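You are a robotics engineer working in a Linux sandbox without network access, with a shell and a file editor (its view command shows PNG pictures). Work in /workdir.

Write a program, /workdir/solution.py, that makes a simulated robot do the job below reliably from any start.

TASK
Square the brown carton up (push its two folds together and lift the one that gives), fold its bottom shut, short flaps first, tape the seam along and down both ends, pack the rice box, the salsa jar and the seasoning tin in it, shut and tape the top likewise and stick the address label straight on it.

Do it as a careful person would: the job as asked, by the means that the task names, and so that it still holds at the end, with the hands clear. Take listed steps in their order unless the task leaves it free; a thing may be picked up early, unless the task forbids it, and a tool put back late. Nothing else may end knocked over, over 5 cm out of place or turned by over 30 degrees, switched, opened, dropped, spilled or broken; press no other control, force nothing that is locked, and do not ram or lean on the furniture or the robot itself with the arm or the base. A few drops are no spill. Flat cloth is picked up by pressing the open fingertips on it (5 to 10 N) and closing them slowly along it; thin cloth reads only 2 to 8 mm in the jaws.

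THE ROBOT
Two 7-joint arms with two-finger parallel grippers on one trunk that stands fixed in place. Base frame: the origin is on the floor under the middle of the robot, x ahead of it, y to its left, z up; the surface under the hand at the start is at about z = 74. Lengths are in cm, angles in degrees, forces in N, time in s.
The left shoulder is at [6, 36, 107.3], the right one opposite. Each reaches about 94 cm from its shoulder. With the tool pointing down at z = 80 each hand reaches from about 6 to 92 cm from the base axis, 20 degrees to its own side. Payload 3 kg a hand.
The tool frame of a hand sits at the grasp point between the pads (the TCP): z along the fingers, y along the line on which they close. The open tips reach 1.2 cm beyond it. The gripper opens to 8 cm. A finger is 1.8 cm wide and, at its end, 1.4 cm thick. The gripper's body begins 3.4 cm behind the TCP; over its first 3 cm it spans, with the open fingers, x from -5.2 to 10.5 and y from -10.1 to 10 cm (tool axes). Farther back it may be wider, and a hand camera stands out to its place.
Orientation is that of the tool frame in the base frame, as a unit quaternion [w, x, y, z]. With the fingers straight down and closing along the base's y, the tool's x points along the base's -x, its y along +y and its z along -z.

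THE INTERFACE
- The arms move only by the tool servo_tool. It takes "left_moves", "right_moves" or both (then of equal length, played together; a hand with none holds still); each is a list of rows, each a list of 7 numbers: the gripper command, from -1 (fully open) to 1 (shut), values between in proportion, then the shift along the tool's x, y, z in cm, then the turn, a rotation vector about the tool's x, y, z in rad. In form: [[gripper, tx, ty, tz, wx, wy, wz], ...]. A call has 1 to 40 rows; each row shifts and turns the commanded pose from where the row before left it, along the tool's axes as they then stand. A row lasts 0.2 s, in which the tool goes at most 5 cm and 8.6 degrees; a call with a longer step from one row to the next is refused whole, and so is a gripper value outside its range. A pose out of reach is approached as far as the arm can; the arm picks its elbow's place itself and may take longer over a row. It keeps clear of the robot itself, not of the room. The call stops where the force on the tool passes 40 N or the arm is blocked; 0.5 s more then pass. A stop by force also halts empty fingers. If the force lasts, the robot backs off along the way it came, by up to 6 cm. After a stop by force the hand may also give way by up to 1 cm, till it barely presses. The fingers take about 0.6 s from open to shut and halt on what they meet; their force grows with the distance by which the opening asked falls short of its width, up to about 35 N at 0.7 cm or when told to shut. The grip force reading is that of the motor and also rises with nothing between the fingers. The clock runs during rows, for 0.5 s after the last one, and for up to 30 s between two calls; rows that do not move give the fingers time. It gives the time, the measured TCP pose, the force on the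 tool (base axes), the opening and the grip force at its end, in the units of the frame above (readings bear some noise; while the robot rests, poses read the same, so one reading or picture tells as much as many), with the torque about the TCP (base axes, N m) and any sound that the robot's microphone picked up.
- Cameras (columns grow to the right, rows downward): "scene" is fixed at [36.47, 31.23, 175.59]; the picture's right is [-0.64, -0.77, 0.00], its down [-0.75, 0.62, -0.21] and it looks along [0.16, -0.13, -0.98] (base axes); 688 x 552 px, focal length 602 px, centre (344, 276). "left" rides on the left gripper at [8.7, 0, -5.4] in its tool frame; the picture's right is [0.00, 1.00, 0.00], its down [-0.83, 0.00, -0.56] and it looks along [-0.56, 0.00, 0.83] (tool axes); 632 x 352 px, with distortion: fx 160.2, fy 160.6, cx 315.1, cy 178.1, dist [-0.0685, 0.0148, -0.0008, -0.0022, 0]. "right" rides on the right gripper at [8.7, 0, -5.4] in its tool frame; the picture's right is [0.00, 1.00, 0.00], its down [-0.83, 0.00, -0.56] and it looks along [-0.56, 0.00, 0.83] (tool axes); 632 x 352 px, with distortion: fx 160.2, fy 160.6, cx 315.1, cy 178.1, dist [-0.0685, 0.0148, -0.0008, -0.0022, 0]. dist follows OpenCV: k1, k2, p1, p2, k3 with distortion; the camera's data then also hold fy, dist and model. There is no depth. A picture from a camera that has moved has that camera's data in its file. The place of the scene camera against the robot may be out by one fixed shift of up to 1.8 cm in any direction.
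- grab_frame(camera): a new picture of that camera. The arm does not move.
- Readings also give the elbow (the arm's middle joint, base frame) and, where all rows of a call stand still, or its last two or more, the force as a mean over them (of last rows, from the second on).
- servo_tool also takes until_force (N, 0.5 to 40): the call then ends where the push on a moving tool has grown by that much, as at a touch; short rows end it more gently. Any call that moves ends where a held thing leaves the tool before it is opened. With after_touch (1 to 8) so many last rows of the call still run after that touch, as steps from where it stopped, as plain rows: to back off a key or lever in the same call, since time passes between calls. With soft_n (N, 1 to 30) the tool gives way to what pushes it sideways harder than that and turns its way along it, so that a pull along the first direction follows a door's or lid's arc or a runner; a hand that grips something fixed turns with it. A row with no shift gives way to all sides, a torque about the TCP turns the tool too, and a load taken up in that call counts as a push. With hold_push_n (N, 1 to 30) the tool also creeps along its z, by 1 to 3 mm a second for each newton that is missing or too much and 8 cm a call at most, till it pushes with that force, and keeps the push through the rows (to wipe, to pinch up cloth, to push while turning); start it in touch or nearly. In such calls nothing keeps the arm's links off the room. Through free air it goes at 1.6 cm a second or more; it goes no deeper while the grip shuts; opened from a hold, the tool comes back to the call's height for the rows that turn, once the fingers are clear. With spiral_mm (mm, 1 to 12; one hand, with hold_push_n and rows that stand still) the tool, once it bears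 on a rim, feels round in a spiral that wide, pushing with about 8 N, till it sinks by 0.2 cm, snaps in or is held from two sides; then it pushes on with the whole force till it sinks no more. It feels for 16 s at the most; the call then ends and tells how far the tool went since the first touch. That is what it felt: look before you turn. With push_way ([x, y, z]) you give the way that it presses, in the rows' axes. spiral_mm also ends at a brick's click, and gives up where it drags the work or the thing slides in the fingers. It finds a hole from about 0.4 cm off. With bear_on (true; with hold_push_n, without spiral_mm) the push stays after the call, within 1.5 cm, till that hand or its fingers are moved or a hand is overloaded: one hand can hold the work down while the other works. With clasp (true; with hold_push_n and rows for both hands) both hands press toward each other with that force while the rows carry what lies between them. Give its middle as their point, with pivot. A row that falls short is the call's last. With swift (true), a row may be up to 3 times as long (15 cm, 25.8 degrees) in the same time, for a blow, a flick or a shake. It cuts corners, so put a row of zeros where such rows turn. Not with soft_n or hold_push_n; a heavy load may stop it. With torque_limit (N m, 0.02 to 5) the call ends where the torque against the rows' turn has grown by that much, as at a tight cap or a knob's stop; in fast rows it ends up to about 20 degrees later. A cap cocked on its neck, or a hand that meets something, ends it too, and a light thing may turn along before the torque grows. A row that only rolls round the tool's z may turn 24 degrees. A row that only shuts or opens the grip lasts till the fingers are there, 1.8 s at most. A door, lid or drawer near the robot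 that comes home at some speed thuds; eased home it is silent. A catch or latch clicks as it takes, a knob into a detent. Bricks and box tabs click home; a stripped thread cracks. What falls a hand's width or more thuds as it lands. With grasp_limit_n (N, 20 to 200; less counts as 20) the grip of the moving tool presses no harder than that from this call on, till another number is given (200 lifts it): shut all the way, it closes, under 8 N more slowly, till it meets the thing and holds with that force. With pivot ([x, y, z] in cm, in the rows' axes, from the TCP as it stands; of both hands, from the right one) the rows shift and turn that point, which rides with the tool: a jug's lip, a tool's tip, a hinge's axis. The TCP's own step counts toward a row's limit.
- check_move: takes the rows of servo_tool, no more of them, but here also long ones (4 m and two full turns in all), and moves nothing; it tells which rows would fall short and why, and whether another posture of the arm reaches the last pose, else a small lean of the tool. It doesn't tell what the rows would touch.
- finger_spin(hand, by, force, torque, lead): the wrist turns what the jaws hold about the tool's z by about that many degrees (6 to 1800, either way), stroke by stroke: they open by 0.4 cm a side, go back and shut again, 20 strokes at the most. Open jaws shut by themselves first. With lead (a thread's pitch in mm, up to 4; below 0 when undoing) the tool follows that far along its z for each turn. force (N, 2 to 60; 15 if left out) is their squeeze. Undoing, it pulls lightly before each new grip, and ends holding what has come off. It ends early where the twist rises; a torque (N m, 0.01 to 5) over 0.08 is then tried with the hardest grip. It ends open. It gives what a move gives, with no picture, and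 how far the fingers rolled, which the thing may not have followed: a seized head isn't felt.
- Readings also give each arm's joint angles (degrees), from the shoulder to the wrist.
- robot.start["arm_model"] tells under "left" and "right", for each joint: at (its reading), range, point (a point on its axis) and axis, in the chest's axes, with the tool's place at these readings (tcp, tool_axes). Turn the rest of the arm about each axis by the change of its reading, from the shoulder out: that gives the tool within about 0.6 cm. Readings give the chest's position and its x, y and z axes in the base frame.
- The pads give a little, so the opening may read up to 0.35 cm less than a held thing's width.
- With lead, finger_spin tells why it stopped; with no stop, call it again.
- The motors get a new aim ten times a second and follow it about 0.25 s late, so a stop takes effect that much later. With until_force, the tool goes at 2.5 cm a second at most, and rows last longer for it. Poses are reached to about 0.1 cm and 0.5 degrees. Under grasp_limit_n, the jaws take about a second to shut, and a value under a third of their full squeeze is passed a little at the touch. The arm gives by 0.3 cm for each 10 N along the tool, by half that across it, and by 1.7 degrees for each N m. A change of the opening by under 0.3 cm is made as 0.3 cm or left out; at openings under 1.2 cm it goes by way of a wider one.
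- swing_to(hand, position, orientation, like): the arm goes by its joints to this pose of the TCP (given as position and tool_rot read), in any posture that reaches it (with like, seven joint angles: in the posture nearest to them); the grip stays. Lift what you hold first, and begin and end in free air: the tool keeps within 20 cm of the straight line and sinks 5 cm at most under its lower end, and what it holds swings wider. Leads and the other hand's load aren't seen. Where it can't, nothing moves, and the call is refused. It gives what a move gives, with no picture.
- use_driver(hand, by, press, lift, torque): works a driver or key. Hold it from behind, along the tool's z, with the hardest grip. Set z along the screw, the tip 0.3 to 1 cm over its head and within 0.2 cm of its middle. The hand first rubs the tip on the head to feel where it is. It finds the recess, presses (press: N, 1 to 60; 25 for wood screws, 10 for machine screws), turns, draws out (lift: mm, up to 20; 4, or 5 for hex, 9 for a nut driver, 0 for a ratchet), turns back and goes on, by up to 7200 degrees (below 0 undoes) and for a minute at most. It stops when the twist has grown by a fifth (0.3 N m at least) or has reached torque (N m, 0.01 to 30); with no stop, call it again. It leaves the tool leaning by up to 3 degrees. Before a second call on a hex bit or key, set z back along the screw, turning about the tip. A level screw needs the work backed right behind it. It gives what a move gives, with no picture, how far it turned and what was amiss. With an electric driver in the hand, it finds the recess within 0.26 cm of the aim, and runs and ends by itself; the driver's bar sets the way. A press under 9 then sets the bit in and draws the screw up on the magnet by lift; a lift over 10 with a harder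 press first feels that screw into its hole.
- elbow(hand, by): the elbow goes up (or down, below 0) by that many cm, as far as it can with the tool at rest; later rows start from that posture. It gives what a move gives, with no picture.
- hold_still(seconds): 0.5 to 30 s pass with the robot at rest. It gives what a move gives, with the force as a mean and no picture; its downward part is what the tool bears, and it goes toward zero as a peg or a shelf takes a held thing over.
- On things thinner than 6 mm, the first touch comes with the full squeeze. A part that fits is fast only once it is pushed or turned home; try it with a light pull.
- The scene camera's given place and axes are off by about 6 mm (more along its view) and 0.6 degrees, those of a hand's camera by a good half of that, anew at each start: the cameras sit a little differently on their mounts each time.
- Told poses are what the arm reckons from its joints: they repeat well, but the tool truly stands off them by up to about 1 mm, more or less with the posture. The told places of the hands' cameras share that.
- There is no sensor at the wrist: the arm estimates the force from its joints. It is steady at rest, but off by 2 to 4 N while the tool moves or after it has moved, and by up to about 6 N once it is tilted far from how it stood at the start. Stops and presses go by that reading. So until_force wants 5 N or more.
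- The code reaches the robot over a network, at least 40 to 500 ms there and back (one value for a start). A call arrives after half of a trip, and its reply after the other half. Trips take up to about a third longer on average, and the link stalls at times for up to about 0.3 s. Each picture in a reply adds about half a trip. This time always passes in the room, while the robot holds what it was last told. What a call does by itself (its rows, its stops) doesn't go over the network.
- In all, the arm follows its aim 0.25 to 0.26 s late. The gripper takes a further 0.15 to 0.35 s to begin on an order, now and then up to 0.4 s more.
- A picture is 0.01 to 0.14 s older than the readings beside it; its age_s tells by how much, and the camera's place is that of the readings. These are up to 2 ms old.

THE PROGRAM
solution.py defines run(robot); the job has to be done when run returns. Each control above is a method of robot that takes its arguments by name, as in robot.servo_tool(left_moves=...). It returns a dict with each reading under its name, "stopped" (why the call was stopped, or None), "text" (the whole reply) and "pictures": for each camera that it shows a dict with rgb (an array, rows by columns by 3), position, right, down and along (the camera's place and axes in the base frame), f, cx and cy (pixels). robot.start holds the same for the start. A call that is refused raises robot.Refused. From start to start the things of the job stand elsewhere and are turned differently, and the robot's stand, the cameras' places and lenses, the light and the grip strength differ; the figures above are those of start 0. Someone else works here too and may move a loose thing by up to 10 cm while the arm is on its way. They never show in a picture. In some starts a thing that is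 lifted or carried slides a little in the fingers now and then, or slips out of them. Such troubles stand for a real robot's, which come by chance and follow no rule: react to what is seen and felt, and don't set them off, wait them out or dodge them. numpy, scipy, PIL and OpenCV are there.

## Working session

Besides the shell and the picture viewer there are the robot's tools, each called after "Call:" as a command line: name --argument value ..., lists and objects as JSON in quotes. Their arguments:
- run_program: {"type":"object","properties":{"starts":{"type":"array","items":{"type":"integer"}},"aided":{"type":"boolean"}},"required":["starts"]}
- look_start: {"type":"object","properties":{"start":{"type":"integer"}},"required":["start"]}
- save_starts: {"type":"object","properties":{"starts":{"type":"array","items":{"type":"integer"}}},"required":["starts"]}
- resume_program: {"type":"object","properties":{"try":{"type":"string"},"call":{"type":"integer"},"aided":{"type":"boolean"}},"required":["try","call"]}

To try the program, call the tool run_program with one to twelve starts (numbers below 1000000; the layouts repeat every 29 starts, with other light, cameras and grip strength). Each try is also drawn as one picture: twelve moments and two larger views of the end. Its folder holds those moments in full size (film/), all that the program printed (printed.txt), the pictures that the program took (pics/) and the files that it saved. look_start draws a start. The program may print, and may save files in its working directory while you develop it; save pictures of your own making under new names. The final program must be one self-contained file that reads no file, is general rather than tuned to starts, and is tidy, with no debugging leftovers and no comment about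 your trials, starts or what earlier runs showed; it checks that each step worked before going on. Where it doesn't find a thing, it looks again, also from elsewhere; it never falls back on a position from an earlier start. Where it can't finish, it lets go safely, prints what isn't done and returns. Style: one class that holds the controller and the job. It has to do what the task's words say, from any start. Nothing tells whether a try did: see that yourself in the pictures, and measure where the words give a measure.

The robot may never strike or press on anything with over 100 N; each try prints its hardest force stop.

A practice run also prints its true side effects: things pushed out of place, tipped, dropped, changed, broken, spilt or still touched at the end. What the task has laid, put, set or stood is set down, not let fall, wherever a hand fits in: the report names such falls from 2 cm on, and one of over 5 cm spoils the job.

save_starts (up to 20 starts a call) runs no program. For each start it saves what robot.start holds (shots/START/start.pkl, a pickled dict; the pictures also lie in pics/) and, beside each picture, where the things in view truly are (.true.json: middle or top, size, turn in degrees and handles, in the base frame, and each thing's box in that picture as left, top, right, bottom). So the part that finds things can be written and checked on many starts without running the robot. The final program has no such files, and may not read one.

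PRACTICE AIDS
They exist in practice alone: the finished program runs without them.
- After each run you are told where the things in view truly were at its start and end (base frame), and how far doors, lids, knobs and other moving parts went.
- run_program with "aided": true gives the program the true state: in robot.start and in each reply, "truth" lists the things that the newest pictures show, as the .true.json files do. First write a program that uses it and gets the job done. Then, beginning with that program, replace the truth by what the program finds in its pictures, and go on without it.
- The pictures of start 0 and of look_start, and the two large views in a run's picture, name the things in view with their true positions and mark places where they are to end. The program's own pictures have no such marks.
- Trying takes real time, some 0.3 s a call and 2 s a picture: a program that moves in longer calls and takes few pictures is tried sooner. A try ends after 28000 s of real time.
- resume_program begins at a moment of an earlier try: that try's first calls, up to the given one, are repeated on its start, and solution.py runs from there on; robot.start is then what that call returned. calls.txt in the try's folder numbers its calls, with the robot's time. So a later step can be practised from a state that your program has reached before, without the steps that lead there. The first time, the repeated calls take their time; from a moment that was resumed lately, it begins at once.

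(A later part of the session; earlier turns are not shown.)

```bash
cd /workdir; cat src/d_job.py
```

```text
    # Seeing

    def snap(self, hand):
        picture = self.note(self.robot.grab_frame(camera=hand))["pictures"][hand]
        view = make_view(picture, self.pose(hand)[:3, :3] @ self.mounts[hand])
        return prepare_view(view, np.concatenate([self.robot_balls(each) for each in HANDS]))

    def look(self, centre, height=HIGH):
        """The views of both hands, from left and right above a point."""
        above = frame((*centre[:2], np.degrees(np.arctan2(centre[1], centre[0])) / 2), height)
        self.opening = {hand: OPEN for hand in HANDS}
        poses = {hand: above @ shift(-2.5, 20 * SIDE[hand]) @ turn(Y, 10) @ pointing(-Z, -X) for hand in HANDS}
        self.enter({hand: [self.gate(hand, pose)] for hand, pose in poses.items()}, self.obstacles())
        return [self.snap(hand) for hand in HANDS]

    def track(self, views, name, model=None, least=SEEN):
        """Bring a thing's place up to date if the views show it well enough, and tell whether they do."""
        model, old = model or name, self.places[name]
        place, merit = fit(views, model, [old])
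        if merit < WELL_SEEN:
            found = search(views, model, old, 22, self.obstacles(name))
            if found[1] > max(merit + 0.1, (SEEN + WELL_SEEN) / 2):
                place, merit = found
        if merit > least:
            period = 360 if name in ("gun", "label", "leaflet") else 180
            self.places[name] = np.array([*place[:2], old[2] + wrap(place[2] - old[2], period)])
        return merit > least

    def still_there(self, hands, name, model=None):
        """Look at a thing from where the hands are, and tell whether it is where it was."""
        before = self.places[name]
        seen = self.track([self.snap(hand) for hand in hands], name, model)
        if seen and np.linalg.norm((self.places[name] - before) * (1, 1, 0.1 * (name != "jar"))) < 1.5:
            self.places[name] = before
        return seen and self.places[name] is before

    def survey(self):
        """Find all the things, looking from further places until each is seen well."""
        views, merits = [], {}
        for offset in ((0, 0), (0, 0), (-5, 22), (-5, -22), (10, 0)):
            centre = self.places.get("carton", (55, 5))[:2] + np.array(offset)
            views = views[-2:] + self.look(centre * min(1, 68 / np.linalg.norm(centre)))
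            for name in ("carton", *THINGS) if "carton" in self.places else ("carton",):
                if merits.get(name, 0) < WELL_SEEN:
                    place, merit = search(views, "flat" if name == "carton" else name, centre, 62, self.obstacles(name))
                    if merit > merits.get(name, SEEN):
                        self.places[name], merits[name] = place, merit
            if len(merits) > len(THINGS) and min(merits.values()) > (SEEN + WELL_SEEN) / 2:
                break
        missing = [name for name in ("carton", *THINGS) if name not in merits and name != "leaflet"]
        if missing:
            raise RuntimeError("not found: " + ", ".join(missing))
        views = self.look(self.places["carton"] * min(1, 68 / np.linalg.norm(self.places["carton"][:2])))
        self.track(views, "carton", "flat")
        self.places["carton"][2] += flat_turn(views, self.places["carton"])
        self.places["carton"][2] = wrap(self.places["carton"][2])
        points = [apply(frame(place), points) for name, place in self.places.items()
                  for _, points in MODELS["flat" if name == "carton" else name]]
        self.table = ConvexHull(np.concatenate(points)[:, :2]).equations

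    def inspect(self, *states):
        """Look at the carton, and take the one of these states that it shows best."""
        views = self.look(self.places["carton"], max(HIGH, TABLE + 18 + max(bounds(each)[1][2] for each in states)))
        self.state = max(states, key=lambda state: fit(views, state, [self.places["carton"]])[1])
        if not self.track(views, "carton", self.state):
            raise RuntimeError("the carton is not as it should be")
        for name in THINGS[1:]:
            if name in self.places:
                self.track(views, name, least=WELL_SEEN)
        return views

    # Choosing where to work

    def spots(self):
        """Places for the carton that are surely on the table, which lies under all the things."""
        return [np.array([x, y, yaw], float) for x in range(40, 73, 2) for y in range(-40, 31, 2)
                if self.support((x, y)) > 4 for yaw in range(-42, 37, 6)]

    def support(self, place):
        return -(self.table @ (*place[:2], 1)).max()

    def costs(self, penalty, place, tasks):
        """Rate a place step by step for tasks, each a script in the carton's frame and what it must avoid."""
        pose = frame(place)
        shoulders = {hand: apply(np.linalg.inv(pose), self.arms[hand]["points"][1:2]) for hand in HANDS}
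        reach = np.concatenate([np.linalg.norm(wrists[hand] - shoulders[hand], axis=1)
                                for _, wrists, _, _ in tasks for hand in HANDS])
        yield penalty + (max(reach.max() - 74, 0) / 3) ** 2 + (max(27 - reach.min(), 0) / 2) ** 2
        yield sum(crowding(clearance(placed(pose, balls), blocks).min(), 1.5) for _, _, balls, blocks in tasks)
        for script, _, _, blocks in tasks:
            yield self.plan(ways_of(script, pose), blocks, False)[0][0] / 2

    def task(self, script, without=(), loads={}):
        ways = stretch(ways_of(script, np.eye(4)), 2, 10)
        wrists = {hand: way[:, :3, 3] - 27 * way[:, :3, 2] for hand, way in ways.items()}
        balls = np.concatenate([hand_balls(way, OPEN, loads.get(hand, ())).reshape(-1, 4) for hand, way in ways.items()])
        balls = balls[np.unique(np.round(balls), axis=0, return_index=True)[1]]
        return script, wrists, balls, self.obstacles("carton", *without)

    def carrying_costs(self, script, start, state, give=0):
        """Rate a script that clasps the carton at a place and carries it; it may push things by `give`."""
        blocks = self.obstacles("carton")
        ways = stretch(ways_of(script), 3, 12)
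        yield crowding(min(clearance(hand_balls(way), blocks).min() for way in ways.values()), 1)
        carried = np.array(ways_of(script[2:-2])["left"])
        room = placed(carried @ np.linalg.inv(carried[0]) @ frame(start), lattice(*bounds(state)))
        yield crowding(clearance(room, blocks).min() + give, 1.5 + give)
        yield self.plan(ways_of(script), blocks, False)[0][0] / 2

    def travel(self, place):
        change = place - self.places["carton"]
        return (np.linalg.norm(change[:2]) / 25 + abs(change[2]) / 100 + (max(9 - self.support(place), 0) / 2.5) ** 2
                + ((place[2] - 0.4 * (place[1] - 10)) / 14) ** 2)

    def choose(self, options):
        choice = cheapest(options)
        if choice is None:
            raise RuntimeError("there is no room for it within reach")
        return choice

    # The carton

    def approach(self, script, pose=shift(z=TABLE)):
        """Play the first move of a script, which brings the hands near the carton."""
        self.enter(ways_of(script, pose), self.obstacles("carton"))
        self.play(script[:1], pose)
        if self.state == "flat" and not self.still_there(HANDS, "carton", "flat"):
            raise RuntimeError("the carton has been moved")

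    def perform(self, scripts, opening=OPEN):
        """Play that one of some scripts which suits the carton's place best."""
        pose, blocks = frame(self.places["carton"]), self.obstacles("carton")
        script = min(scripts, key=lambda each: self.plan(ways_of(each, pose), blocks)[0][0])
        self.opening = {hand: opening for hand in HANDS}
        self.approach(script, pose)
        self.play(script[1:], pose)

    def carry(self, script, end):
        """Play a script that clasps the carton, if both hands then feel it between them."""
        self.opening = {hand: OPEN for hand in HANDS}
        self.approach(script)
        self.play(script[1:2])
        free = self.force("left") - self.force("right")
        self.play(script[2:3])
        apart = (self.aim["left"] - self.aim["right"])[:3, 3]
        if (self.force("left") - self.force("right") - free) @ apart < 4 * np.linalg.norm(apart):
            self.play(script[1::-1])
            raise RuntimeError("the hands do not feel the carton")
        try:
            self.play(script[3:-2])
        except RuntimeError:
            ways = ways_of(script[:-2])
            done = np.argmin([np.linalg.norm(pose - self.aim["left"]) for pose in ways["left"]])
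            self.move({hand: way[done::-1] for hand, way in ways.items()}, 1, 5, jolts=2)
            raise
        self.places["carton"] = np.array(end)
        self.play(script[-2:])

    def square(self):
        start = self.places["carton"]
        tasks = {lean: [self.task(squaring(lean)), self.task(turning(np.zeros(3), np.zeros(3), 1))] for lean in (0, 12)}

        def slide_costs(end, hand, lift):
            yield from self.carrying_costs(sliding(start, end, hand, lift), start, "flat", 1.5)

        options = [((start, lean, None), self.costs(lean / 12, start, tasks[lean])) for lean in tasks]
        options += [((end, 0, slide), itertools.chain(self.costs(3 + self.travel(end) + slide[1] / 2, end, tasks[0]),
                                                      slide_costs(end, *slide)))
                    for end in self.spots() for slide in (("left", 0), ("right", 0))]
        end, lean, slide = self.choose(options)
        if slide:
            self.carry(sliding(start, end, *slide), end)
            self.inspect("flat")
        self.perform([squaring(lean)], 4)

    def roll(self, quarter, tasks):
        """Roll the carton by a quarter turn, to a place that suits one of some lists of tasks."""
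        start = self.places["carton"]

        def roll_costs(end):
            yield from self.carrying_costs(turning(start, end, quarter), start, self.state)

        end = self.choose((end, itertools.chain(self.costs(self.travel(end), end, each), roll_costs(end)))
                          for end in self.spots() for each in tasks)
        self.carry(turning(start, end, quarter), end)

    def upturn(self):
        tape = self.task(sum(taping(UPTURNED), []), ["gun"], {"right": GUN_BALLS})
        onward = self.task(turning(np.zeros(3), np.zeros(3), 2))
        self.roll(1, [[tape, self.task(script), onward] for script in either_way(folding_bottom())])

    def turn_over(self):
        quarter = 2 if self.state == "bottom taped" else 3
        tape = self.task(sum(taping(UPRIGHT), []), ["gun", *GOODS], {"right": GUN_BALLS})
        last = self.task(turning(np.zeros(3), np.zeros(3), 3))
        self.roll(quarter, [[tape, self.task(fold, GOODS), self.task(spread), last]
                            for fold, spread in zip(either_way(folding_top()), either_way(spreading()))])

    # The gun and the goods

    def pick(self, name, hands, onward):
        """Take a thing up with the hand and the grasp that suit it and the way onward best."""
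        for _ in range(6):
            pose, blocks = frame(self.places[name]), self.obstacles(name)

            def grasp_costs(hand, cost, grasp, width):
                way = stretch({hand: [shift(z=6) @ pose @ grasp, pose @ grasp]}, 1, 10)[hand]
                yield np.linalg.norm(pose[:3, 3] - self.arms[hand]["points"][1]) / 15
                yield cost + crowding(clearance(hand_balls(way, min(width + 2.4, OPEN)), blocks).min() + 0.5, 1.5)
                yield self.plan({hand: way[[0, -1]]}, blocks, False)[0][0]
                yield self.plan({hand: onward(grasp, width)}, self.obstacles(name, "carton"), False)[0][0] if onward else 0

            hand, grasp, width = self.choose(((hand, grasp, width), grasp_costs(hand, cost, grasp, width))
                                             for hand in hands for cost, grasp, width in grasps(name))
            self.enter_alone(hand, [shift(z=8) @ pose @ grasp, pose @ grasp], width + 2.4, blocks)
            if self.close_in(hand, name, grasp):
                self.grip(0, hand)
                if abs(self.width(hand) - width) < 0.6:
                    self.held = hand, name, self.places.pop(name), self.aim[hand], width
                    self.load[hand] = GUN_BALLS if name == "gun" else placed(np.linalg.inv(grasp), lattice(*bounds(name)))
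                    self.go(hand, shift(z=2) @ self.aim[hand], step=1, rest=1)
                    self.go(hand, shift(z=9) @ self.aim[hand])
                    return hand, grasp, width
                self.grip(width + 2.4, hand)
            self.go(hand, at_height(self.aim[hand], TABLE + 24))
            self.track([self.snap(hand)], name)
        raise RuntimeError(f"the {name} could not be grasped")

    def close_in(self, hand, name, grasp):
        """Lower the open hand round a thing, looking again on the way. False if it is no longer there."""
        pose = frame(self.places[name]) @ grasp
        for height in (6, 1):
            self.go(hand, at_height(pose, TABLE + bounds(name)[1][2] + TIP + height), step=3, rest=1)
            if not self.still_there([hand], name):
                return False
        return not self.go(hand, pose, step=0.5, until_force=8)

    def holding(self):
        return self.held is not None and self.width(self.held[0]) > self.held[4] - 0.6

    def set_down(self, pose, room):
        """Bring the held thing above a pose of the hand, lower it until it stands, and let go."""
        hand, name, _, _, width = self.held
        above = shift(z=12 if name == "gun" else 20) @ pose
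        self.enter({hand: [above, pose]}, self.obstacles("carton"))
        self.go(hand, above)
        if not self.holding():
            raise RuntimeError(f"the {name} has slipped out")
        self.go(hand, shift(z=2.5) @ pose, step=2.5, rest=2)
        if self.go(hand, shift(z=-0.4) @ pose, step=0.3, until_force=7):
            self.go(hand, shift(z=0.15) @ self.aim[hand])
        self.grip(width + room, hand)
        self.held, self.load[hand] = None, ()
        self.go(hand, self.aim[hand] @ shift(z=-3), step=1)
        self.go(hand, shift(z=12) @ self.aim[hand])

    def put_back(self):
        _, name, place, pose, _ = self.held
        self.set_down(pose, 2.4)
        self.places[name] = place

    def tape(self, hinge):
        parts, pose = taping(hinge), frame(self.places["carton"])
        self.pick("gun", ["right"], None)
        self.opening["left"] = OPEN
        self.enter(ways_of(sum(parts, []), pose), self.obstacles("carton"))
        self.play(parts[0], pose)
        for part, direction, force in zip(parts[1:], (-X, -Z, X), (3.5, 6, 4.5)):
            self.feel("right", pose[:3, :3] @ direction, force)
            pose = shift(*(self.aim["right"] - pose @ part[0][1][0][1])[:3, 3]) @ pose
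            self.play(part, pose)
        self.put_back()

    def taped(self, state):
        """Tell by sight whether tape runs along the seam and down both ends."""
        views, pose, top = self.inspect(state), frame(self.places["carton"]), bounds(state)[1][2]
        if not shows_tape(views, pose, [(x, top) for x in np.linspace(-10, 10, 8)]):
            return False
        for end in (-1, 1):
            hand, _ = self.enter_best([[pose @ shift(end * LONG, 0, top + 9) @ turn(Z, yaw) @ shift(4 * end) @ pointing(-Z, end * X)]
                                       for yaw in (0, -45, 45)], OPEN)
            if not shows_tape([self.snap(hand)], pose, [(end * (LONG + SKIN), top - down) for down in (2, 3.5)]):
                return False
        return True

    def pack(self, name):
        def onward(grasp, width):
            end = frame(self.places["carton"]) @ stowing(name, grasp, width)
            return [shift(z=20) @ end, end]

        _, grasp, width = self.pick(name, HANDS, onward)
        self.set_down(onward(grasp, width)[1], 1.2)

    def packed(self, name):
        self.inspect("spread")
        return name not in self.places

    # The label

    def stick_label(self):
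        """Peel the label off its feeder by the overhang, and lay it on the carton from its far end on."""
        feeder, carton = frame(self.places["label"]), frame(self.places["carton"])

        def label_costs(hand, tilt, side):
            way, blocks = feeder @ peeling(tilt, side), self.obstacles("label")
            yield abs(tilt - 45) / 10 + crowding(clearance(hand_balls(way), blocks).min(), 1.5)
            yield self.plan({hand: way}, blocks, False)[0][0]
            yield self.plan({hand: carton @ laying(side)}, self.obstacles("carton"), False)[0][0]

        hand, tilt, side = self.choose((option, label_costs(*option))
                                       for option in itertools.product(HANDS, (37, 45, 53), (1, -1)))
        way = feeder @ peeling(tilt, side)
        self.enter_alone(hand, way, 4.6, self.obstacles("label"))
        self.go(hand, way[0], rest=1)
        if not self.still_there([hand], "label"):
            raise RuntimeError("the label is not where it was")
        self.go(hand, way[1], step=1, rest=1)
        self.grip(0, hand)
        self.go(hand, *way[2:], step=0.7)
        self.load[hand] = [(0, 0, z, 3) for z in (4, 8)]
        way = carton @ laying(side)
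        self.enter({hand: way}, self.obstacles("carton"))
        self.go(hand, way[0], rest=3)
        self.go(hand, *way[1:-3], step=0.5, rest=2)
        self.opening[hand], self.load[hand] = 1.4, ()
        self.go(hand, way[-3], rest=4)
        self.go(hand, *way[-2:], step=0.4)

    def label_place(self):
        """The label's place, if it is seen lying straight on the carton."""
        views, pose = self.inspect("top taped"), frame(self.places["carton"]) @ LABEL_PLACE
        place, merit = fit(views, "stuck label", [(*pose[:2, 3], self.places["carton"][2])])
        return place if merit > SEEN and abs(wrap(place[2] - self.places["carton"][2], 180)) < 10 else None

    def press_label(self):
        """Dab the label down all over; wiping would drag the carton along."""
        pose = frame(self.label_place(), TABLE + UPRIGHT + SKIN + TIP)
        hand, way = self.enter_best([[pose @ shift(x, 0, 1) @ pointing(-Z, side * X) for x in np.linspace(4.6, -4.6, 5)]
                                     for side in (1, -1)], 0)
        for opening, spots in ((0, way), (4, way[::-1])):
            self.grip(opening, hand)
            for spot in spots:
                self.go(hand, spot, shift(z=-0.6) @ spot, step=1, rest=1)
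                self.feel(hand, -Z, 7)
                self.go(hand, spot, step=1)

    # The job

    def let_go(self):
        """After a mishap, get both hands clear and put back what they hold."""
        for hand in HANDS:
            self.aim[hand] = self.pose(hand)
            self.shunned[hand].append(self.joints(hand))
        if self.held and not self.holding():
            hand, name, place, _, _ = self.held
            self.places[name] = np.array([*self.aim[hand][:2, 3], place[2]])
            self.held, self.load[hand] = None, ()
        for hand in HANDS:
            with contextlib.suppress(*self.troubles):
                self.go(hand, self.aim[hand] @ shift(z=-2), step=1, jolts=2)
                self.rise(hand)
        if self.held:
            with contextlib.suppress(*self.troubles):
                self.put_back()

    def attempt(self, step, worked):
        """Do a step until it is seen to have worked; give the last trouble if it never does."""
        self.shunned = {hand: [] for hand in HANDS}
        for _ in range(4):
            trouble = "it does not look done"
            try:
                step()
            except self.troubles as error:
                trouble = str(error)
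                self.let_go()
            with contextlib.suppress(*self.troubles):
                if worked():
                    return None
        return trouble

    def became(self, before, after):
        self.inspect(after, before)
        return self.state == after

    def steps(self):
        """The steps of the job: what each is, how it is done, and how it is checked."""
        def perform(script):
            return partial(self.perform, either_way(script))

        def became(*states):
            return partial(self.became, *states)

        return [("find the things", self.survey, lambda: self.table is not None),
                ("square the carton up", self.square, became("flat", "tall")),
                ("stand it on its top", self.upturn, became("tall", "tube")),
                ("fold its bottom", perform(folding_bottom()), became("tube", "bottom folded")),
                ("tape its bottom", partial(self.tape, UPTURNED), partial(self.taped, "bottom taped")),
                ("turn it on its side", self.turn_over, became("bottom taped", "on its side")),
                ("turn it upright", self.turn_over, became("on its side", "open")),
                ("spread its top flaps", perform(spreading()), became("open", "spread")),
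                *((f"pack the {name}", partial(self.pack, name), partial(self.packed, name)) for name in GOODS),
                ("fold its top", perform(folding_top()), became("spread", "top folded")),
                ("tape its top", partial(self.tape, UPRIGHT), partial(self.taped, "top taped")),
                ("lay the label on it", self.stick_label, lambda: self.label_place() is not None),
                ("press the label down", self.press_label, lambda: self.label_place() is not None)]

    def work(self):
        steps = self.steps()
        for index, (_, step, worked) in enumerate(steps):
            trouble = self.attempt(step, worked)
            if trouble:
                print(f"Not done ({trouble}):", "; ".join(what for what, _, _ in steps[index:]))
                return


def run(robot):
    Packer(robot).work()
```

```bash
cd /workdir; cat src/b_sight.py; cat dev/x_dev.py; cat dev/go.sh dev/build.py dev/lg dev/py
```

```text
def project(view, points):
    """The pixels at which a view shows points."""
    local = apply(np.linalg.inv(view["eye"]), np.reshape(points, (-1, 3)))
    x, y = np.clip(local[:, :2] / np.maximum(local[:, 2:], 1e-3), -2.6, 2.6).T
    k1, k2, p1, p2, k3 = view["dist"]
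    r2 = x * x + y * y
    gain = 1 + r2 * (k1 + r2 * (k2 + r2 * k3))
    u = view["cx"] + view["f"] * (x * gain + 2 * p1 * x * y + p2 * (r2 + 2 * x * x))
    v = view["cy"] + view["fy"] * (y * gain + 2 * p2 * x * y + p1 * (r2 + 2 * y * y))
    return np.stack([u, v], -1).reshape(np.shape(points)[:-1] + (2,)).astype(np.float32)


def sample(image, pixels):
    return cv2.remap(image, pixels, None, cv2.INTER_LINEAR)


def rays(view, pixels):
    lens = np.array([[view["f"], 0, view["cx"]], [0, view["fy"], view["cy"]], [0, 0, 1]])
    flat = cv2.undistortPoints(np.float64(pixels).reshape(-1, 1, 2), lens, np.float64(view["dist"]))[:, 0]
    out = np.c_[flat, np.ones(len(flat))] @ view["eye"][:3, :3].T
    return (out / np.linalg.norm(out, axis=1, keepdims=True)).reshape(np.shape(pixels)[:-1] + (3,))


def level(view, points, z):
    """Where the lines of sight to points cross the height z."""
    eye = view["eye"][:3, 3]
    return eye[:2] + (points[:, :2] - eye[:2]) * (z - eye[2]) / np.minimum(points[:, 2:] - eye[2], -1e-3)


def make_view(picture, correction=(0, 0, 0)):
    eye = shift(*np.add(picture["position"], correction))
    eye[:3, :3] = np.column_stack([picture["right"], picture["down"], picture["along"]])
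    return dict(picture, eye=eye, rgb=np.float32(picture["rgb"]))


def mount_error(picture, tool):
    """How far a hand's camera sits from its told place, by where the open fingers' dark pads end."""
    view = make_view(picture)
    light = np.log(cv2.GaussianBlur(view["rgb"].mean(2), (0, 0), 0.8) + 20)
    corners = np.array(PAD_EDGE)
    shares = np.linspace(0.1, 0.9, 9)[:, None, None]
    edge = (corners[:-1] + shares * np.diff(corners, axis=0)).reshape(-1, 3)
    edge = np.r_[edge, edge * (1, -1, 1)]
    outward = np.float32(np.sign(edge[:, 1:2]) * (1.6, 0))
    best = np.zeros(3)
    for step in (0.1, 0.02):
        errors = best + step * np.array(list(itertools.product(range(-11, 12), repeat=3)))
        pixels = project(view, apply(tool, edge - errors[:, None]))
        contrast = sample(light, pixels + outward) - sample(light, pixels - outward)
        best = errors[np.argmax(np.tanh(contrast / 0.7).sum(1))]
    return best


def prepare_view(view, balls):
    """Mark what the robot hides, and scale the colours so that the table's grey becomes 1."""
    height, width = view["rgb"].shape[:2]
    sight = rays(view, np.dstack(np.meshgrid(np.arange(1.5, width, 4), np.arange(1.5, height, 4))))
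    towards = balls[:, :3] - view["eye"][:3, 3]
    spare = (towards ** 2).sum(1) - (balls[:, 3] + 0.4) ** 2
    hidden = (sight @ towards[spare > 4].T > np.sqrt(spare[spare > 4])).any(-1) | (sight[..., 2] > -0.3)
    view["seen"] = cv2.resize(np.float32(~hidden), (width, height))
    colours = cv2.resize(view["rgb"], hidden.shape[::-1], interpolation=cv2.INTER_AREA)
    greys = colours[~hidden & (sight[..., 2] < -0.6)]
    greys = greys[(greys.min(1) > 0.78 * greys.max(1)) & (greys.mean(1) > 55)]
    if len(greys) > 50:
        view["rgb"] = view["rgb"] / np.float32(np.median(greys, 0))
    return view


def evidence(rgb, colours):
    """How well each pixel has one of the named colours, from -1 to 1."""
    hue, saturation, brightness = cv2.split(cv2.cvtColor(rgb, cv2.COLOR_RGB2HSV))
    best = np.full_like(hue, -1)
    for colour in colours.split():
        hues, saturations, values = COLOURS[colour]
        value = brightness
        if colour == "silver":      # it differs from the table next to it only by a little more red
            value = (rgb[..., 0] / np.median(np.r_[rgb[..., 0][(saturation < 0.2) & (value > 0.7)], 1])) ** 2
        margins = [(saturation - saturations[0]) / 0.1, (saturations[1] - saturation) / 0.1,
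                   (value - values[0]) / 0.2, (values[1] - value) / 0.15]
        if hues:
            margins.append((np.ptp(hues) / 2 - np.abs(wrap(hue - np.mean(hues)))) / 4)
        best = np.maximum(best, np.min(margins, 0))
    return np.float32(np.minimum(best, 1))


def outlines(view, model, place, z):
    pose = frame(place)
    return [level(view, apply(pose, points), z) for _, points in model]


def matcher(views, model, places, reach, scale):
    """A function that tells how well a model matches the views, within a reach of these places.

    Each view is laid out flat at the model's top, with `scale` pixels to the cm. The model is painted
    on it part by part, with a rim round it that should have none of its colours.
    """
    z = TABLE + max(points[:, 2].max() for _, points in model)
    colours, sheets = list(dict(model)), []
    for view in views:
        cover = np.concatenate([np.concatenate(outlines(view, model, place, z)) for place in places])
        low, high = cover.min(0) - reach, cover.max(0) + reach
        xs, ys = np.meshgrid(*(np.arange(a, min(b, a + 120), 1 / scale) for a, b in zip(low, high)))
        pixels = project(view, np.dstack([xs, ys, np.full_like(xs, z)]))
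        rgb, seen = sample(view["rgb"], pixels), sample(view["seen"], pixels)
        maps = [evidence(rgb, colour) * seen for colour in colours]
        weight = 1 / np.sum((view["eye"][:3, 3] - (*places[0][:2], z)) ** 2)
        sheets.append((view, low, weight, seen, [-np.max(maps, 0), *maps]))

    def match(place):
        """For the rim and for each colour: the evidence in it, the area that is seen, and its whole area."""
        totals = np.zeros((len(colours) + 1, 3))
        for view, low, weight, seen, maps in sheets:
            canvas = np.zeros(seen.shape, np.uint8)
            hulls = [cv2.convexHull(np.int32(np.round((outline - low) * scale * 16)))
                     for outline in outlines(view, model, place, z)]
            cv2.polylines(canvas, hulls, True, 1, int(2 * RIM * scale), shift=4)
            for (colour, _), hull in zip(model, hulls):
                cv2.fillConvexPoly(canvas, hull, colours.index(colour) + 2, shift=4)
            for index, values in enumerate(maps):
                mask = cv2.compare(canvas, index + 1, cv2.CMP_EQ)
                area = weight * cv2.countNonZero(mask)
                totals[index] += area * cv2.mean(values, mask)[0], area * cv2.mean(seen, mask)[0], area
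        return totals

    return match


def climb(score, place, steps, rounds):
    """Go uphill from a place, with steps that are halved so many times."""
    place, steps, best = np.array(place, float), np.array(steps, float), score(place)
    for _ in range(rounds):
        for _ in range(8):
            start = best
            for move in np.r_[np.diag(steps), -np.diag(steps)]:
                value = score(place + move) if move.any() else best
                if value > best:
                    place, best = place + move, value
            if best == start:
                break
        steps /= 2
    return place


def fit(views, name, starts, fine=True):
    """Fit a thing's model to the views from some places: the best place, and its merit up to 1."""
    model = MODELS[name]
    size = np.ptp(np.concatenate([points for _, points in model])[:, :2], axis=0).max()
    lever = 0 if name == "jar" else 115 / size
    stages = [(4 + size / 6, 2 + 16 / size, 0.6 + size / 30, 3), (2.5, 4 + 60 / size, 0.3, 4)]
    for reach, scale, step, rounds in stages[:1 + fine]:
        match = matcher(views, model, starts, reach, scale)

        def score(place):
            totals = match(place).sum(0)
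            return totals[0] / (totals[2] + 1e-9)

        ends = [climb(score, start, (step, step, step * lever), rounds) for start in sorted(starts, key=score)[-2:]]
        starts = [max(ends, key=score)]
    x, y, yaw = starts[0]
    totals = match(starts[0])
    rim, body = totals[0], totals[1:].sum(0)
    parts = totals[1:, 0] / (totals[1:, 1] + 0.03 * body[2] + 1e-9)
    merit = (rim[0] / (rim[1] + 1e-9) + body[0] / (body[1] + 1e-9) + parts.min()) / 3
    return np.array([x, y, wrap(yaw)]), merit * min(1, 2.5 * body[1] / (body[2] + 1e-9))


def search(views, name, centre, radius, blocks):
    """Fit a thing from patches within a radius and outside the blocks: the best place and its merit."""
    xs, ys = np.meshgrid(*(np.arange(c - radius, c + radius, 0.4) for c in centre[:2]))
    found = []
    for colours, points in MODELS[name]:
        colour = colours.split()[0]
        middle, expected = points.mean(0), cv2.contourArea(cv2.convexHull(np.float32(points[:, :2])))
        patches, tried = [], []
        for view in views if colour != "silver" else ():
            pixels = project(view, np.dstack([xs, ys, np.full_like(xs, TABLE + middle[2])]))
            mask = evidence(sample(view["rgb"], pixels), colour) * sample(view["seen"], pixels) > 0
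            mask = cv2.morphologyEx(np.uint8(mask), cv2.MORPH_CLOSE, np.ones((3, 3), np.uint8))
            _, _, stats, centres = cv2.connectedComponentsWithStats(mask)
            patches += zip(np.abs(np.log(0.16 * stats[1:, 4] / expected)), (xs[0, 0], ys[0, 0]) + 0.4 * centres[1:])
        for misfit, spot in sorted(patches, key=lambda patch: patch[0]):
            free = 25 < np.linalg.norm(spot) < 115 and clearance(np.array([*spot, TABLE + 0.5, 0]), blocks) > 0
            if free and misfit < 2 and len(tried) < 10 and all(np.linalg.norm(spot - other) > 2 for other in tried):
                tried.append(spot)
                found.append(fit(views, name, [(*spot - apply(turn(Z, yaw), [middle])[0, :2], yaw)
                                               for yaw in YAWS.get(name, range(0, 360, 20))], False))
    if not found:
        return None, -1
    return fit(views, name, [max(found, key=lambda item: item[1])[0]])


def flat_turn(views, place):
    """0 if the flat carton shows the slots between its flaps left of its middle, else 180."""
    xs, ys = np.meshgrid(np.r_[-12:-6:0.3, 6:12:0.3], np.arange(2, 5, 0.1))
    depths = []
    for yaw in (0, 180):
        points = apply(frame(place) @ turn(Z, yaw), np.dstack([xs, ys, np.full_like(xs, 0.9)]))
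        lines = [sample(view["rgb"], project(view, points)).mean((1, 2)) for view in views]
        depths.append(sum(1 - line.min() / np.median(line) for line in lines))
    return 0 if depths[0] > depths[1] else 180


def shows_tape(views, pose, line):
    """Whether each point (x, z) of a line in the carton's frame is more orange than the card on both sides."""
    points = np.array([apply(pose, [(x, y, z) for y in (-1.2, -0.6, 0.6, 1.2, -5.5, -4.5, 4.5, 5.5)]) for x, z in line])
    found = np.zeros(len(line), bool)
    for view in views:
        rgb = sample(view["rgb"], project(view, points)) + 0.02
        tint = np.log(rgb[..., 0] / rgb[..., 2])
        found |= np.median(tint[:, :4], 1) - np.median(tint[:, 4:], 1) > 0.22
    return found.all()
import pickle,time,os,glob,traceback,sys,re
np.set_printoptions(precision=1, suppress=True, linewidth=170)
NAMES={'rice':'rice box','jar':'salsa jar','tin':'seasoning tin','gun':'red tape gun','label':'address label','leaflet':'leaflet'}
class Count:
    def __init__(s,r): s.r=r; s.n=0; s.start=r.start; s.Refused=r.Refused
    def __getattr__(s,k):
        f=getattr(s.r,k)
        def g(**kw):
            t=time.time()
            try: r=f(**kw)
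            except s.Refused as e:
                if k!='swing_to': Dev.me.log('     REFUSED',k,str(e)[:200])
                raise
            s.n+=1
            if k=='check_move' and 'every row' not in r['text']: Dev.me.log('     check',f'{time.time()-t:.1f}s',r['text'][:230])
            return r
        return g
_fit,_shows=fit,shows_tape
def shows_tape(views,pose,line):
    r=_shows(views,pose,line); Dev.me.log('  tape?',np.array(line[0]),r); return r
def fit(views,name,*a):
    r=_fit(views,name,*a)
    if name=='stuck label':
        s=Dev.me; t=s.T.get('address label'); s.log('  stuck label',r[0],f'{r[1]:.2f}',t and (t['centre'],t['yaw'],t['tilt'],t['foot_top_z']),s.T.get('brown carton front top flap',{}).get('centre'))
    return r
class Dev(Packer):
    T={}; QUIET=False; nv=0; issues=[]; STRICT=False
    def log(s,*a): print(f"[{s.robot.n} t{s.reading['time']:.0f}]",*a,file=s.out); s.out.flush()
    def note(s,r):
        for t in r.get('truth') or []: s.T[t['name']]=t
        n=len(s.sounds); r=super().note(r); st=r.get('stopped') or ''
        if s.sounds[n:] or st and 'as much as' not in st: s.log('   >>',*s.sounds[n:],st[:110])
        return r
    def carton_truth(s):
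        T=s.T
        if 'brown carton' not in T: return ''
        o=' '.join(f"{n.split()[2][:2]}{n.split()[3][0].upper()}{t['now']:.0f}" for n,t in sorted(T.items()) if 'now' in t and 'carton' in n and abs(t['now'])>0.5)
        t=T['brown carton']; return f"{t['centre']} yaw {t['yaw']} tilt {t.get('tilt')} {o}"
    def snap(s,h):
        v=super().snap(h); s.nv+=1
        pickle.dump(dict(view=dict(v,rgb=np.float16(v['rgb']),seen=np.float16(v['seen'])),T=dict(s.T),places=dict(s.places),state=s.state,hand=h,pose=s.pose(h)),open(f'v{s.robot.n:03d}.pkl','wb'))
        return v
    def track(s,views,name,model=None,**k):
        old=s.places[name].copy(); r=super().track(views,name,model,**k); p=s.places[name]; t=s.T.get(NAMES.get(name))
        show=name=='carton' or len(views)==1 or np.linalg.norm((p-old)[:2])>0.8
        m=show and _fit(views,model or name,[p])[1]
        if name=='carton': s.log('  see',model,p,f'{m:.2f}','moved',p-old,s.carton_truth())
        elif show: s.log('  see',name,p,f'{m:.2f}','moved',p-old,'err',t and (p[:2]-t['centre'][:2]).round(2).tolist(),t and round(wrap(p[2]-t['yaw'],90),1))
        return r
    def inspect(s,*states):
        v=super().inspect(*states)
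        if len(states)>1: s.log('  merits',*[f"{m}={_fit(v,m,[s.places['carton']])[1]:.2f}" for m in states])
        return v
    def choose(s,options):
        t=time.process_time(); c=super().choose(options)
        s.log('  chose',[x if not isinstance(x,np.ndarray) or x.ndim==1 else x[:3,[0,3]].T.ravel() for x in c] if isinstance(c,tuple) else c,f'{time.process_time()-t:.0f}s'); return c
    def move(s,ways,*a,**k):
        moved=[h for h in ways if len(ways)==1 or not np.allclose(ways[h][-1],s.aim[h],atol=.01)]
        try: return super().move(ways,*a,**k)
        finally:
            if (k.get('rest') or k.get('until_force')) and not s.QUIET: s.log('     mv',*[f"{h[0]} {s.pose(h)[:3,3]} F{s.force(h)} w{s.width(h)}" for h in ways if h in moved])
    def feel(s,h,d,f):
        a=s.aim[h]; s.QUIET=True; f0=s.force(h)
        try: super().feel(h,d,f)
        finally: s.QUIET=False; s.log('     felt',(s.aim[h]-a)[:3,3],s.force(h)-f0)
    def swing(s,h,*a):
        try: super().swing(h,*a)
        except s.robot.Refused as e: s.log('     refused',h,s.joints(h).round(0),a[1].round(0),len(a),str(e)[:140]); raise
        len(a)==2 and s.log('     swing',h,s.joints(h).round(0),'off',np.abs(s.joints(h)-a[1]).max().round(0))
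    def let_go(s):
        e=sys.exc_info()[1]; where=[f.name for f in traceback.extract_tb(e.__traceback__)][1:]
        s.log('TROUBLE',repr(e)[:150],where); status(s,'',s.out); s.issues.append(f'{s.step}@{s.robot.n}:{str(e)[:60]}'); super().let_go()
def start(robot,resume=None):
    robot=Count(robot); first=0
    s=Dev(robot) if not resume else Dev.__new__(Dev)
    if resume:
        folder,first=resume; folder=glob.glob(f'/workdir/runs/{folder}*')[0]
        d=pickle.load(open(f'{folder}/state{first}.pkl','rb')); s.__dict__.update(dict(held=None,shunned={h:[] for h in HANDS}),**d); s.robot=robot; robot.n=d['calls']; s.troubles=RuntimeError,robot.Refused
    s.out=open('log.txt','w'); s.note(robot.start); Dev.me=s
    return s,first
def save(s,i):
    d={k:v for k,v in s.__dict__.items() if k not in('robot','out','troubles')}; d['calls']=s.robot.n; pickle.dump(d,open(f'state{i}.pkl','wb'))
def drive(robot,resume=None,last=99):
    s,first=start(robot,resume); t0=time.time()
    for i,(name,step,worked) in enumerate(s.steps()):
        if i<first: continue
        save(s,i); s.step=i
        if i>last: break
        s.log('STEP',i,name)
        def check():
            try: r=worked()
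            except s.troubles as e: s.log('CHECK ERROR',repr(e)[:150]); s.issues.append(f'{i}@{s.robot.n}:check {str(e)[:50]}'); raise
            if not r: s.log('NOT DONE'); s.issues.append(f'{i}@{s.robot.n}:notdone')
            return r
        try: trouble=s.attempt(step,check)
        except Exception as e: s.log(traceback.format_exc()[-900:]); trouble=repr(e)
        if trouble: save(s,99); print('FAILED',i,name,trouble[:150]); break
        if i==0: s.log(s.places)
    else: save(s,i+1); print('all done')
    if s.issues: print(*s.issues[:8],sep=' | ')
    s.log('END real',round(time.time()-t0)); return s
def attach(robot,folder,step,calls):
    s,_=start(robot,(folder,step)); s.robot.n=calls; s.out=sys.stdout
    s.aim={h:s.pose(h) for h in HANDS}; s.opening={h:round(s.width(h)*2)/2 for h in HANDS}; return s
def status(s,tag='',file=None):
    o=[]
    for h in HANDS:
        o.append(f"{h[0]} {s.pose(h)[:3,3]} F{s.force(h)} q{s.joints(h).round(0)}")
    a,b=s.robot_balls('left')[4:,None],s.robot_balls('right')[None,4:]
    g=np.linalg.norm(a[...,:3]-b[...,:3],axis=-1)-a[...,3]-b[...,3]
    print(tag,re.sub(' +',' ',' | '.join(o)).replace('. ',' '),f'gap {g.min():.1f}',np.unravel_index(g.argmin(),g.shape)[0]+4,np.unravel_index(g.argmin(),g.shape)[1]+4,file=file)
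def shot(s,cam,name,key='address'):
    from PIL import Image
    r=s.note(s.robot.grab_frame(camera=cam)); Image.fromarray(r['pictures'][cam]['rgb']).save(name+'.png')
    P=np.linalg.inv(frame(s.places['carton']))
    print(name,*[(apply(P,[x['centre']])[0].round(1).tolist(),round(wrap(x.get('yaw',0)-s.places['carton'][2],90),1),x.get('tilt'),x.get('foot_top_z')) for x in r.get('truth') or [] if key in x['name']])
#!/bin/sh
# usage: go.sh "args of drive" [appendix]
cd /workdir; printf 'def run(robot):\n    drive(robot%s)\n' "${1:+,$1}" > /tmp/tail.py; python dev/build.py dev/x_dev.py ${2:-/tmp/tail.py}; python -c "import ast;ast.parse(open('solution.py').read())"
import sys,glob
s=''.join(open(f).read() for f in sorted(glob.glob('/workdir/src/*.py')))
for a in sys.argv[1:]: s+='\n\n'+open(a).read()
open('/workdir/solution.py','w').write(s.rstrip('\n')+'\n')
#!/bin/sh
# lg run_startN fromStep [toStep]
sed -n "/STEP $2 /,/STEP ${3:-99} /p" /workdir/runs/$1/log.txt | grep '^\[\|^ l \|Error' | grep -v '\^\^\|~~' | sed 's/  */ /g; s/\[ /[/g; s/ \]/]/g; s/np.float64//g; s/array//g' | cut -c1-${W:-190}
#!/bin/sh
cd /workdir; OMP_NUM_THREADS=1 OPENBLAS_NUM_THREADS=1 PYTHONPATH=/workdir/dev:$PYTHONPATH exec timeout ${T:-550} python "$@"
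```

```bash
cd /workdir; ls runs | tail -30; dev/lg 058_start9 10 | head -70; cat /tmp/tp.py
```

```text
047_start22
047_start28
048_start0
048_start22
048_start3
049_start0
049_start22
049_start3
050_start3
051_start0
051_start22
051_start3
052_start22
053_start0
053_start22
053_start3
054_start22
055_start22
056_start22
057_start0
058_start0
058_start19
058_start22
058_start26
058_start3
058_start9
059_start3
060_start3
061_start3
062_start19
[336 t718] STEP 10 pack the tin
[336 t718] chose ['left', ([-1. , 0. , 0. , 0. , 0. , 6.8]), (3.4)] 0s
[339 t726] swing left [-24. -21. 19. 132. 7. 68. 81.] off 1.0
[342 t731] mv l [50.4 38.2 88.6] F[0.7 1.9 -0.9] w5.8
[343 t731] see tin [50.6 38.4 89.6] 0.34 moved [0.2 0.2 0.] err [0.06, -0.09] -1.4
[344 t733] mv l [50.4 38.2 83.6] F[0.3 1.4 0.8] w5.8
[345 t733] see tin [49.8 38.4 104.2] 0.25 moved [-0.6 0.2 14.6] err [-0.7, -0.09] 13.2
[347 t735] see tin [50.6 38.4 91.5] 0.42 moved [0.8 -0. -12.7] err [0.12, -0.12] 0.5
[347 t735] chose ['left', ([-1. , 0. , 0. , 0. , 0. , 6.8]), (3.4)] 0s
[353 t743] mv l [50.6 38.3 88.7] F[-0.5 1.6 0.5] w5.8
[354 t743] see tin [50.5 38.4 94.6] 0.44 moved [-0.1 0. 3.1] err [-0.0, -0.08] 3.6
[355 t745] mv l [50.6 38.4 83.7] F[1. 1. -0.5] w5.8
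[356 t745] see tin [49.8 38.3 106.2] 0.36 moved [-0.8 -0.1 14.6] err [-0.71, -0.23] 15.2
[358 t747] see tin [50.6 38.3 91.] 0.49 moved [0.8 0.1 -15.2] err [0.11, -0.15] -0.0
[358 t747] chose ['left', ([-1. , 0. , 0. , 0. , 0. , 6.8]), (3.4)] 0s
[364 t755] mv l [50.5 38.3 88.6] F[0.7 0.3 0.3] w5.8
[365 t755] see tin [50.5 38.4 93.5] 0.42 moved [-0.1 0. 2.5] err [0.04, -0.1] 2.5
[366 t757] mv l [50.5 38.3 83.6] F[0.7 -1.5 -1.6] w5.8
[367 t757] see tin [49.7 38.3 107.1] 0.33 moved [-0.9 -0.1 16.2] err [-0.83, -0.22] 16.1
[369 t759] see tin [50.6 38.3 91.] 0.47 moved [0.9 0. -16.2] err [0.07, -0.18] -0.0
[369 t759] chose ['left', ([-1. , 0. , 0. , 0. , 0. , 6.8]), (3.4)] 0s
[375 t767] mv l [50.6 38.2 88.7] F[2.6 1.4 -0.1] w5.8
[376 t767] see tin [50.5 38.4 90.2] 0.42 moved [-0. 0. -0.8] err [0.05, -0.13] -0.8
[377 t769] mv l [50.5 38.3 83.7] F[1.6 1.7 0.4] w5.8
[378 t769] see tin [49.8 38.3 105.6] 0.34 moved [-0.8 -0.1 14.6] err [-0.72, -0.25] 14.6
[380 t771] see tin [50.6 38.3 90.4] 0.47 moved [0.9 0.1 -15.2] err [0.14, -0.16] -0.6
[380 t771] chose ['left', ([-1. , 0. , 0. , 0. , 0. , 6.8]), (3.4)] 0s
[386 t779] mv l [50.6 38.3 88.7] F[-0.9 0.5 0.7] w5.8
[387 t779] see tin [50.6 38.4 92.3] 0.43 moved [-0.1 0. 1.9] err [0.06, -0.11] 1.3
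[388 t781] mv l [50.6 38.3 83.7] F[0.1 0. 0.2] w5.8
[389 t781] see tin [49.8 38.3 106.5] 0.34 moved [-0.9 0. 16.2] err [-0.73, -0.16] 15.5
[391 t783] see tin [50.6 38.4 91.9] 0.47 moved [0.8 0. -14.6] err [0.1, -0.12] 0.9
[391 t783] chose ['left', ([-1. , 0. , 0. , 0. , 0. , 6.8]), (3.4)] 0s
[397 t790] mv l [50.6 38.4 88.7] F[-0.5 1.3 -0.5] w5.8
[398 t790] see tin [50.6 38.4 93.5] 0.47 moved [-0. 0. 1.5] err [0.06, -0.08] 2.5
[399 t792] mv l [50.6 38.4 83.7] F[0.5 1. -0.3] w5.8
[400 t792] see tin [49.8 38.3 106.5] 0.37 moved [-0.8 -0.1 14.6] err [-0.74, -0.23] 15.5
[402 t795] see tin [50.6 38.3 90.4] 0.49 moved [0.8 0.1 -16.2] err [0.09, -0.15] -0.6
[402 t795] TROUBLE RuntimeError('the tin could not be grasped') ['pack', 'pick']
 l [50.6 38.4 98.1] F[0.5 0.2 -0.9] q[-31 -11 28 144 7 46 83.] | r [36 -42 115.] F[0.1 0.7 -1.4] q[-127 69 140 144 -38 98 30.] gap 55.1 9 27
[406 t802] swing right [-92. -1. 121. 109. 5. 80. 22.] off 5.0
[410 t805] see spread [51.7 11.1 7.8] 0.86 moved [0.1 0. 0.3] [50.7, 19.5, 79.2] yaw 7.0 tilt 90 baB90 baT-19 baW90 frB90 frT-19 leB90 leT-42 leW90 riB90 riT-40 riW90
[410 t805] NOT DONE
[410 t805] chose ['left', ([-1. , 0. , 0. , 0. , 0. , 6.8]), (3.4)] 0s
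[413 t815] swing right [44. -63. -37. 145. -32. 92. 24.] off 2.0
[416 t819] swing left [22. -21. -22. 132. -8. 68. 95.] off 3.0
[419 t824] mv l [50.5 38.4 88.6] F[0.9 2.2 -0.5] w5.8
[420 t824] see tin [50.6 38.4 90.6] 0.42 moved [0. 0. 0.2] err [0.12, -0.13] -0.4
[421 t826] mv l [50.6 38.4 83.6] F[0.1 1.3 -1.1] w5.8
[422 t826] see tin [49.8 38.3 106.5] 0.34 moved [-0.8 0. 16.2] err [-0.74, -0.15] 15.5
[424 t828] see tin [50.6 38.3 91.9] 0.44 moved [0.8 0. -14.6] err [0.09, -0.15] 0.9
[424 t828] chose ['left', ([-1. , 0. , 0. , 0. , 0. , 6.8]), (3.4)] 0s
[430 t836] mv l [50.6 38.4 88.7] F[0.2 1.3 -0.3] w5.8
[431 t836] see tin [50.6 38.4 91.1] 0.48 moved [0. 0. -0.8] err [0.12, -0.11] 0.1
[432 t838] mv l [50.5 38.4 83.7] F[1. 0.5 -1.3] w5.8
[433 t838] see tin [49.7 38.3 108.1] 0.37 moved [-0.9 -0.1 16.2] err [-0.78, -0.22] 17.1
[435 t841] see tin [50.6 38.3 90.4] 0.46 moved [0.9 0. -17.7] err [0.13, -0.18] -0.6
[435 t841] chose ['left', ([-1. , 0. , 0. , 0. , 0. , 6.8]), (3.4)] 0s
[441 t849] mv l [50.6 38.3 88.7] F[-0.3 2. 0.8] w5.8
[442 t849] see tin [50.6 38.3 90.] 0.42 moved [-0. -0. -0.4] err [0.08, -0.21] -1.0
[443 t851] mv l [50.6 38.3 83.7] F[0.1 0.5 -1.] w5.8
[444 t851] see tin [49.8 38.3 105.] 0.35 moved [-0.8 0. 14.6] err [-0.66, -0.17] 14.0
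[446 t853] see tin [50.6 38.4 91.9] 0.44 moved [0.7 0. -13.1] err [0.08, -0.12] 0.9
[446 t853] chose ['left', ([-1. , 0. , 0. , 0. , 0. , 6.8]), (3.4)] 0s
[452 t861] mv l [50.6 38.4 88.7] F[0.8 1.7 0.] w5.8
[453 t861] see tin [50.6 38.3 91.9] 0.46 moved [0. -0. 0.] err [0.11, -0.15] 0.9
[454 t863] mv l [50.6 38.4 83.7] F[0.6 0.6 1.2] w5.8
[455 t863] see tin [49.8 38.4 106.5] 0.38 moved [-0.8 0. 14.6] err [-0.71, -0.09] 15.5
[457 t865] see tin [50.6 38.3 91.3] 0.45 moved [0.8 -0.1 -15.2] err [0.08, -0.16] 0.3
[457 t865] chose ['left', ([-1. , 0. , 0. , 0. , 0. , 6.8]), (3.4)] 0s
import re,sys,glob
for r in sys.argv[1:]:
    L=[re.sub(r'\s+',' ',l).replace('[ ','[').replace(' ]',']') for l in open(f'runs/{r}/log.txt')]
    for i,l in enumerate(L):
        if re.search(r'felt \[-',l):
            out=[]
            for m in L[i-4:i+9]:
                n=m.split()[0][1:]
                if 'heard' in m: out.append(n+':'+m.split('heard: ')[1].replace(', ','+').strip())
                elif 'felt' in m: out.append(m[m.index('felt'):].strip())
                elif 'mv r' in m: out.append(re.search(r'F\[.*',m)[0].strip())
            print(r[-7:],' '.join(out[:10])[:260])
```

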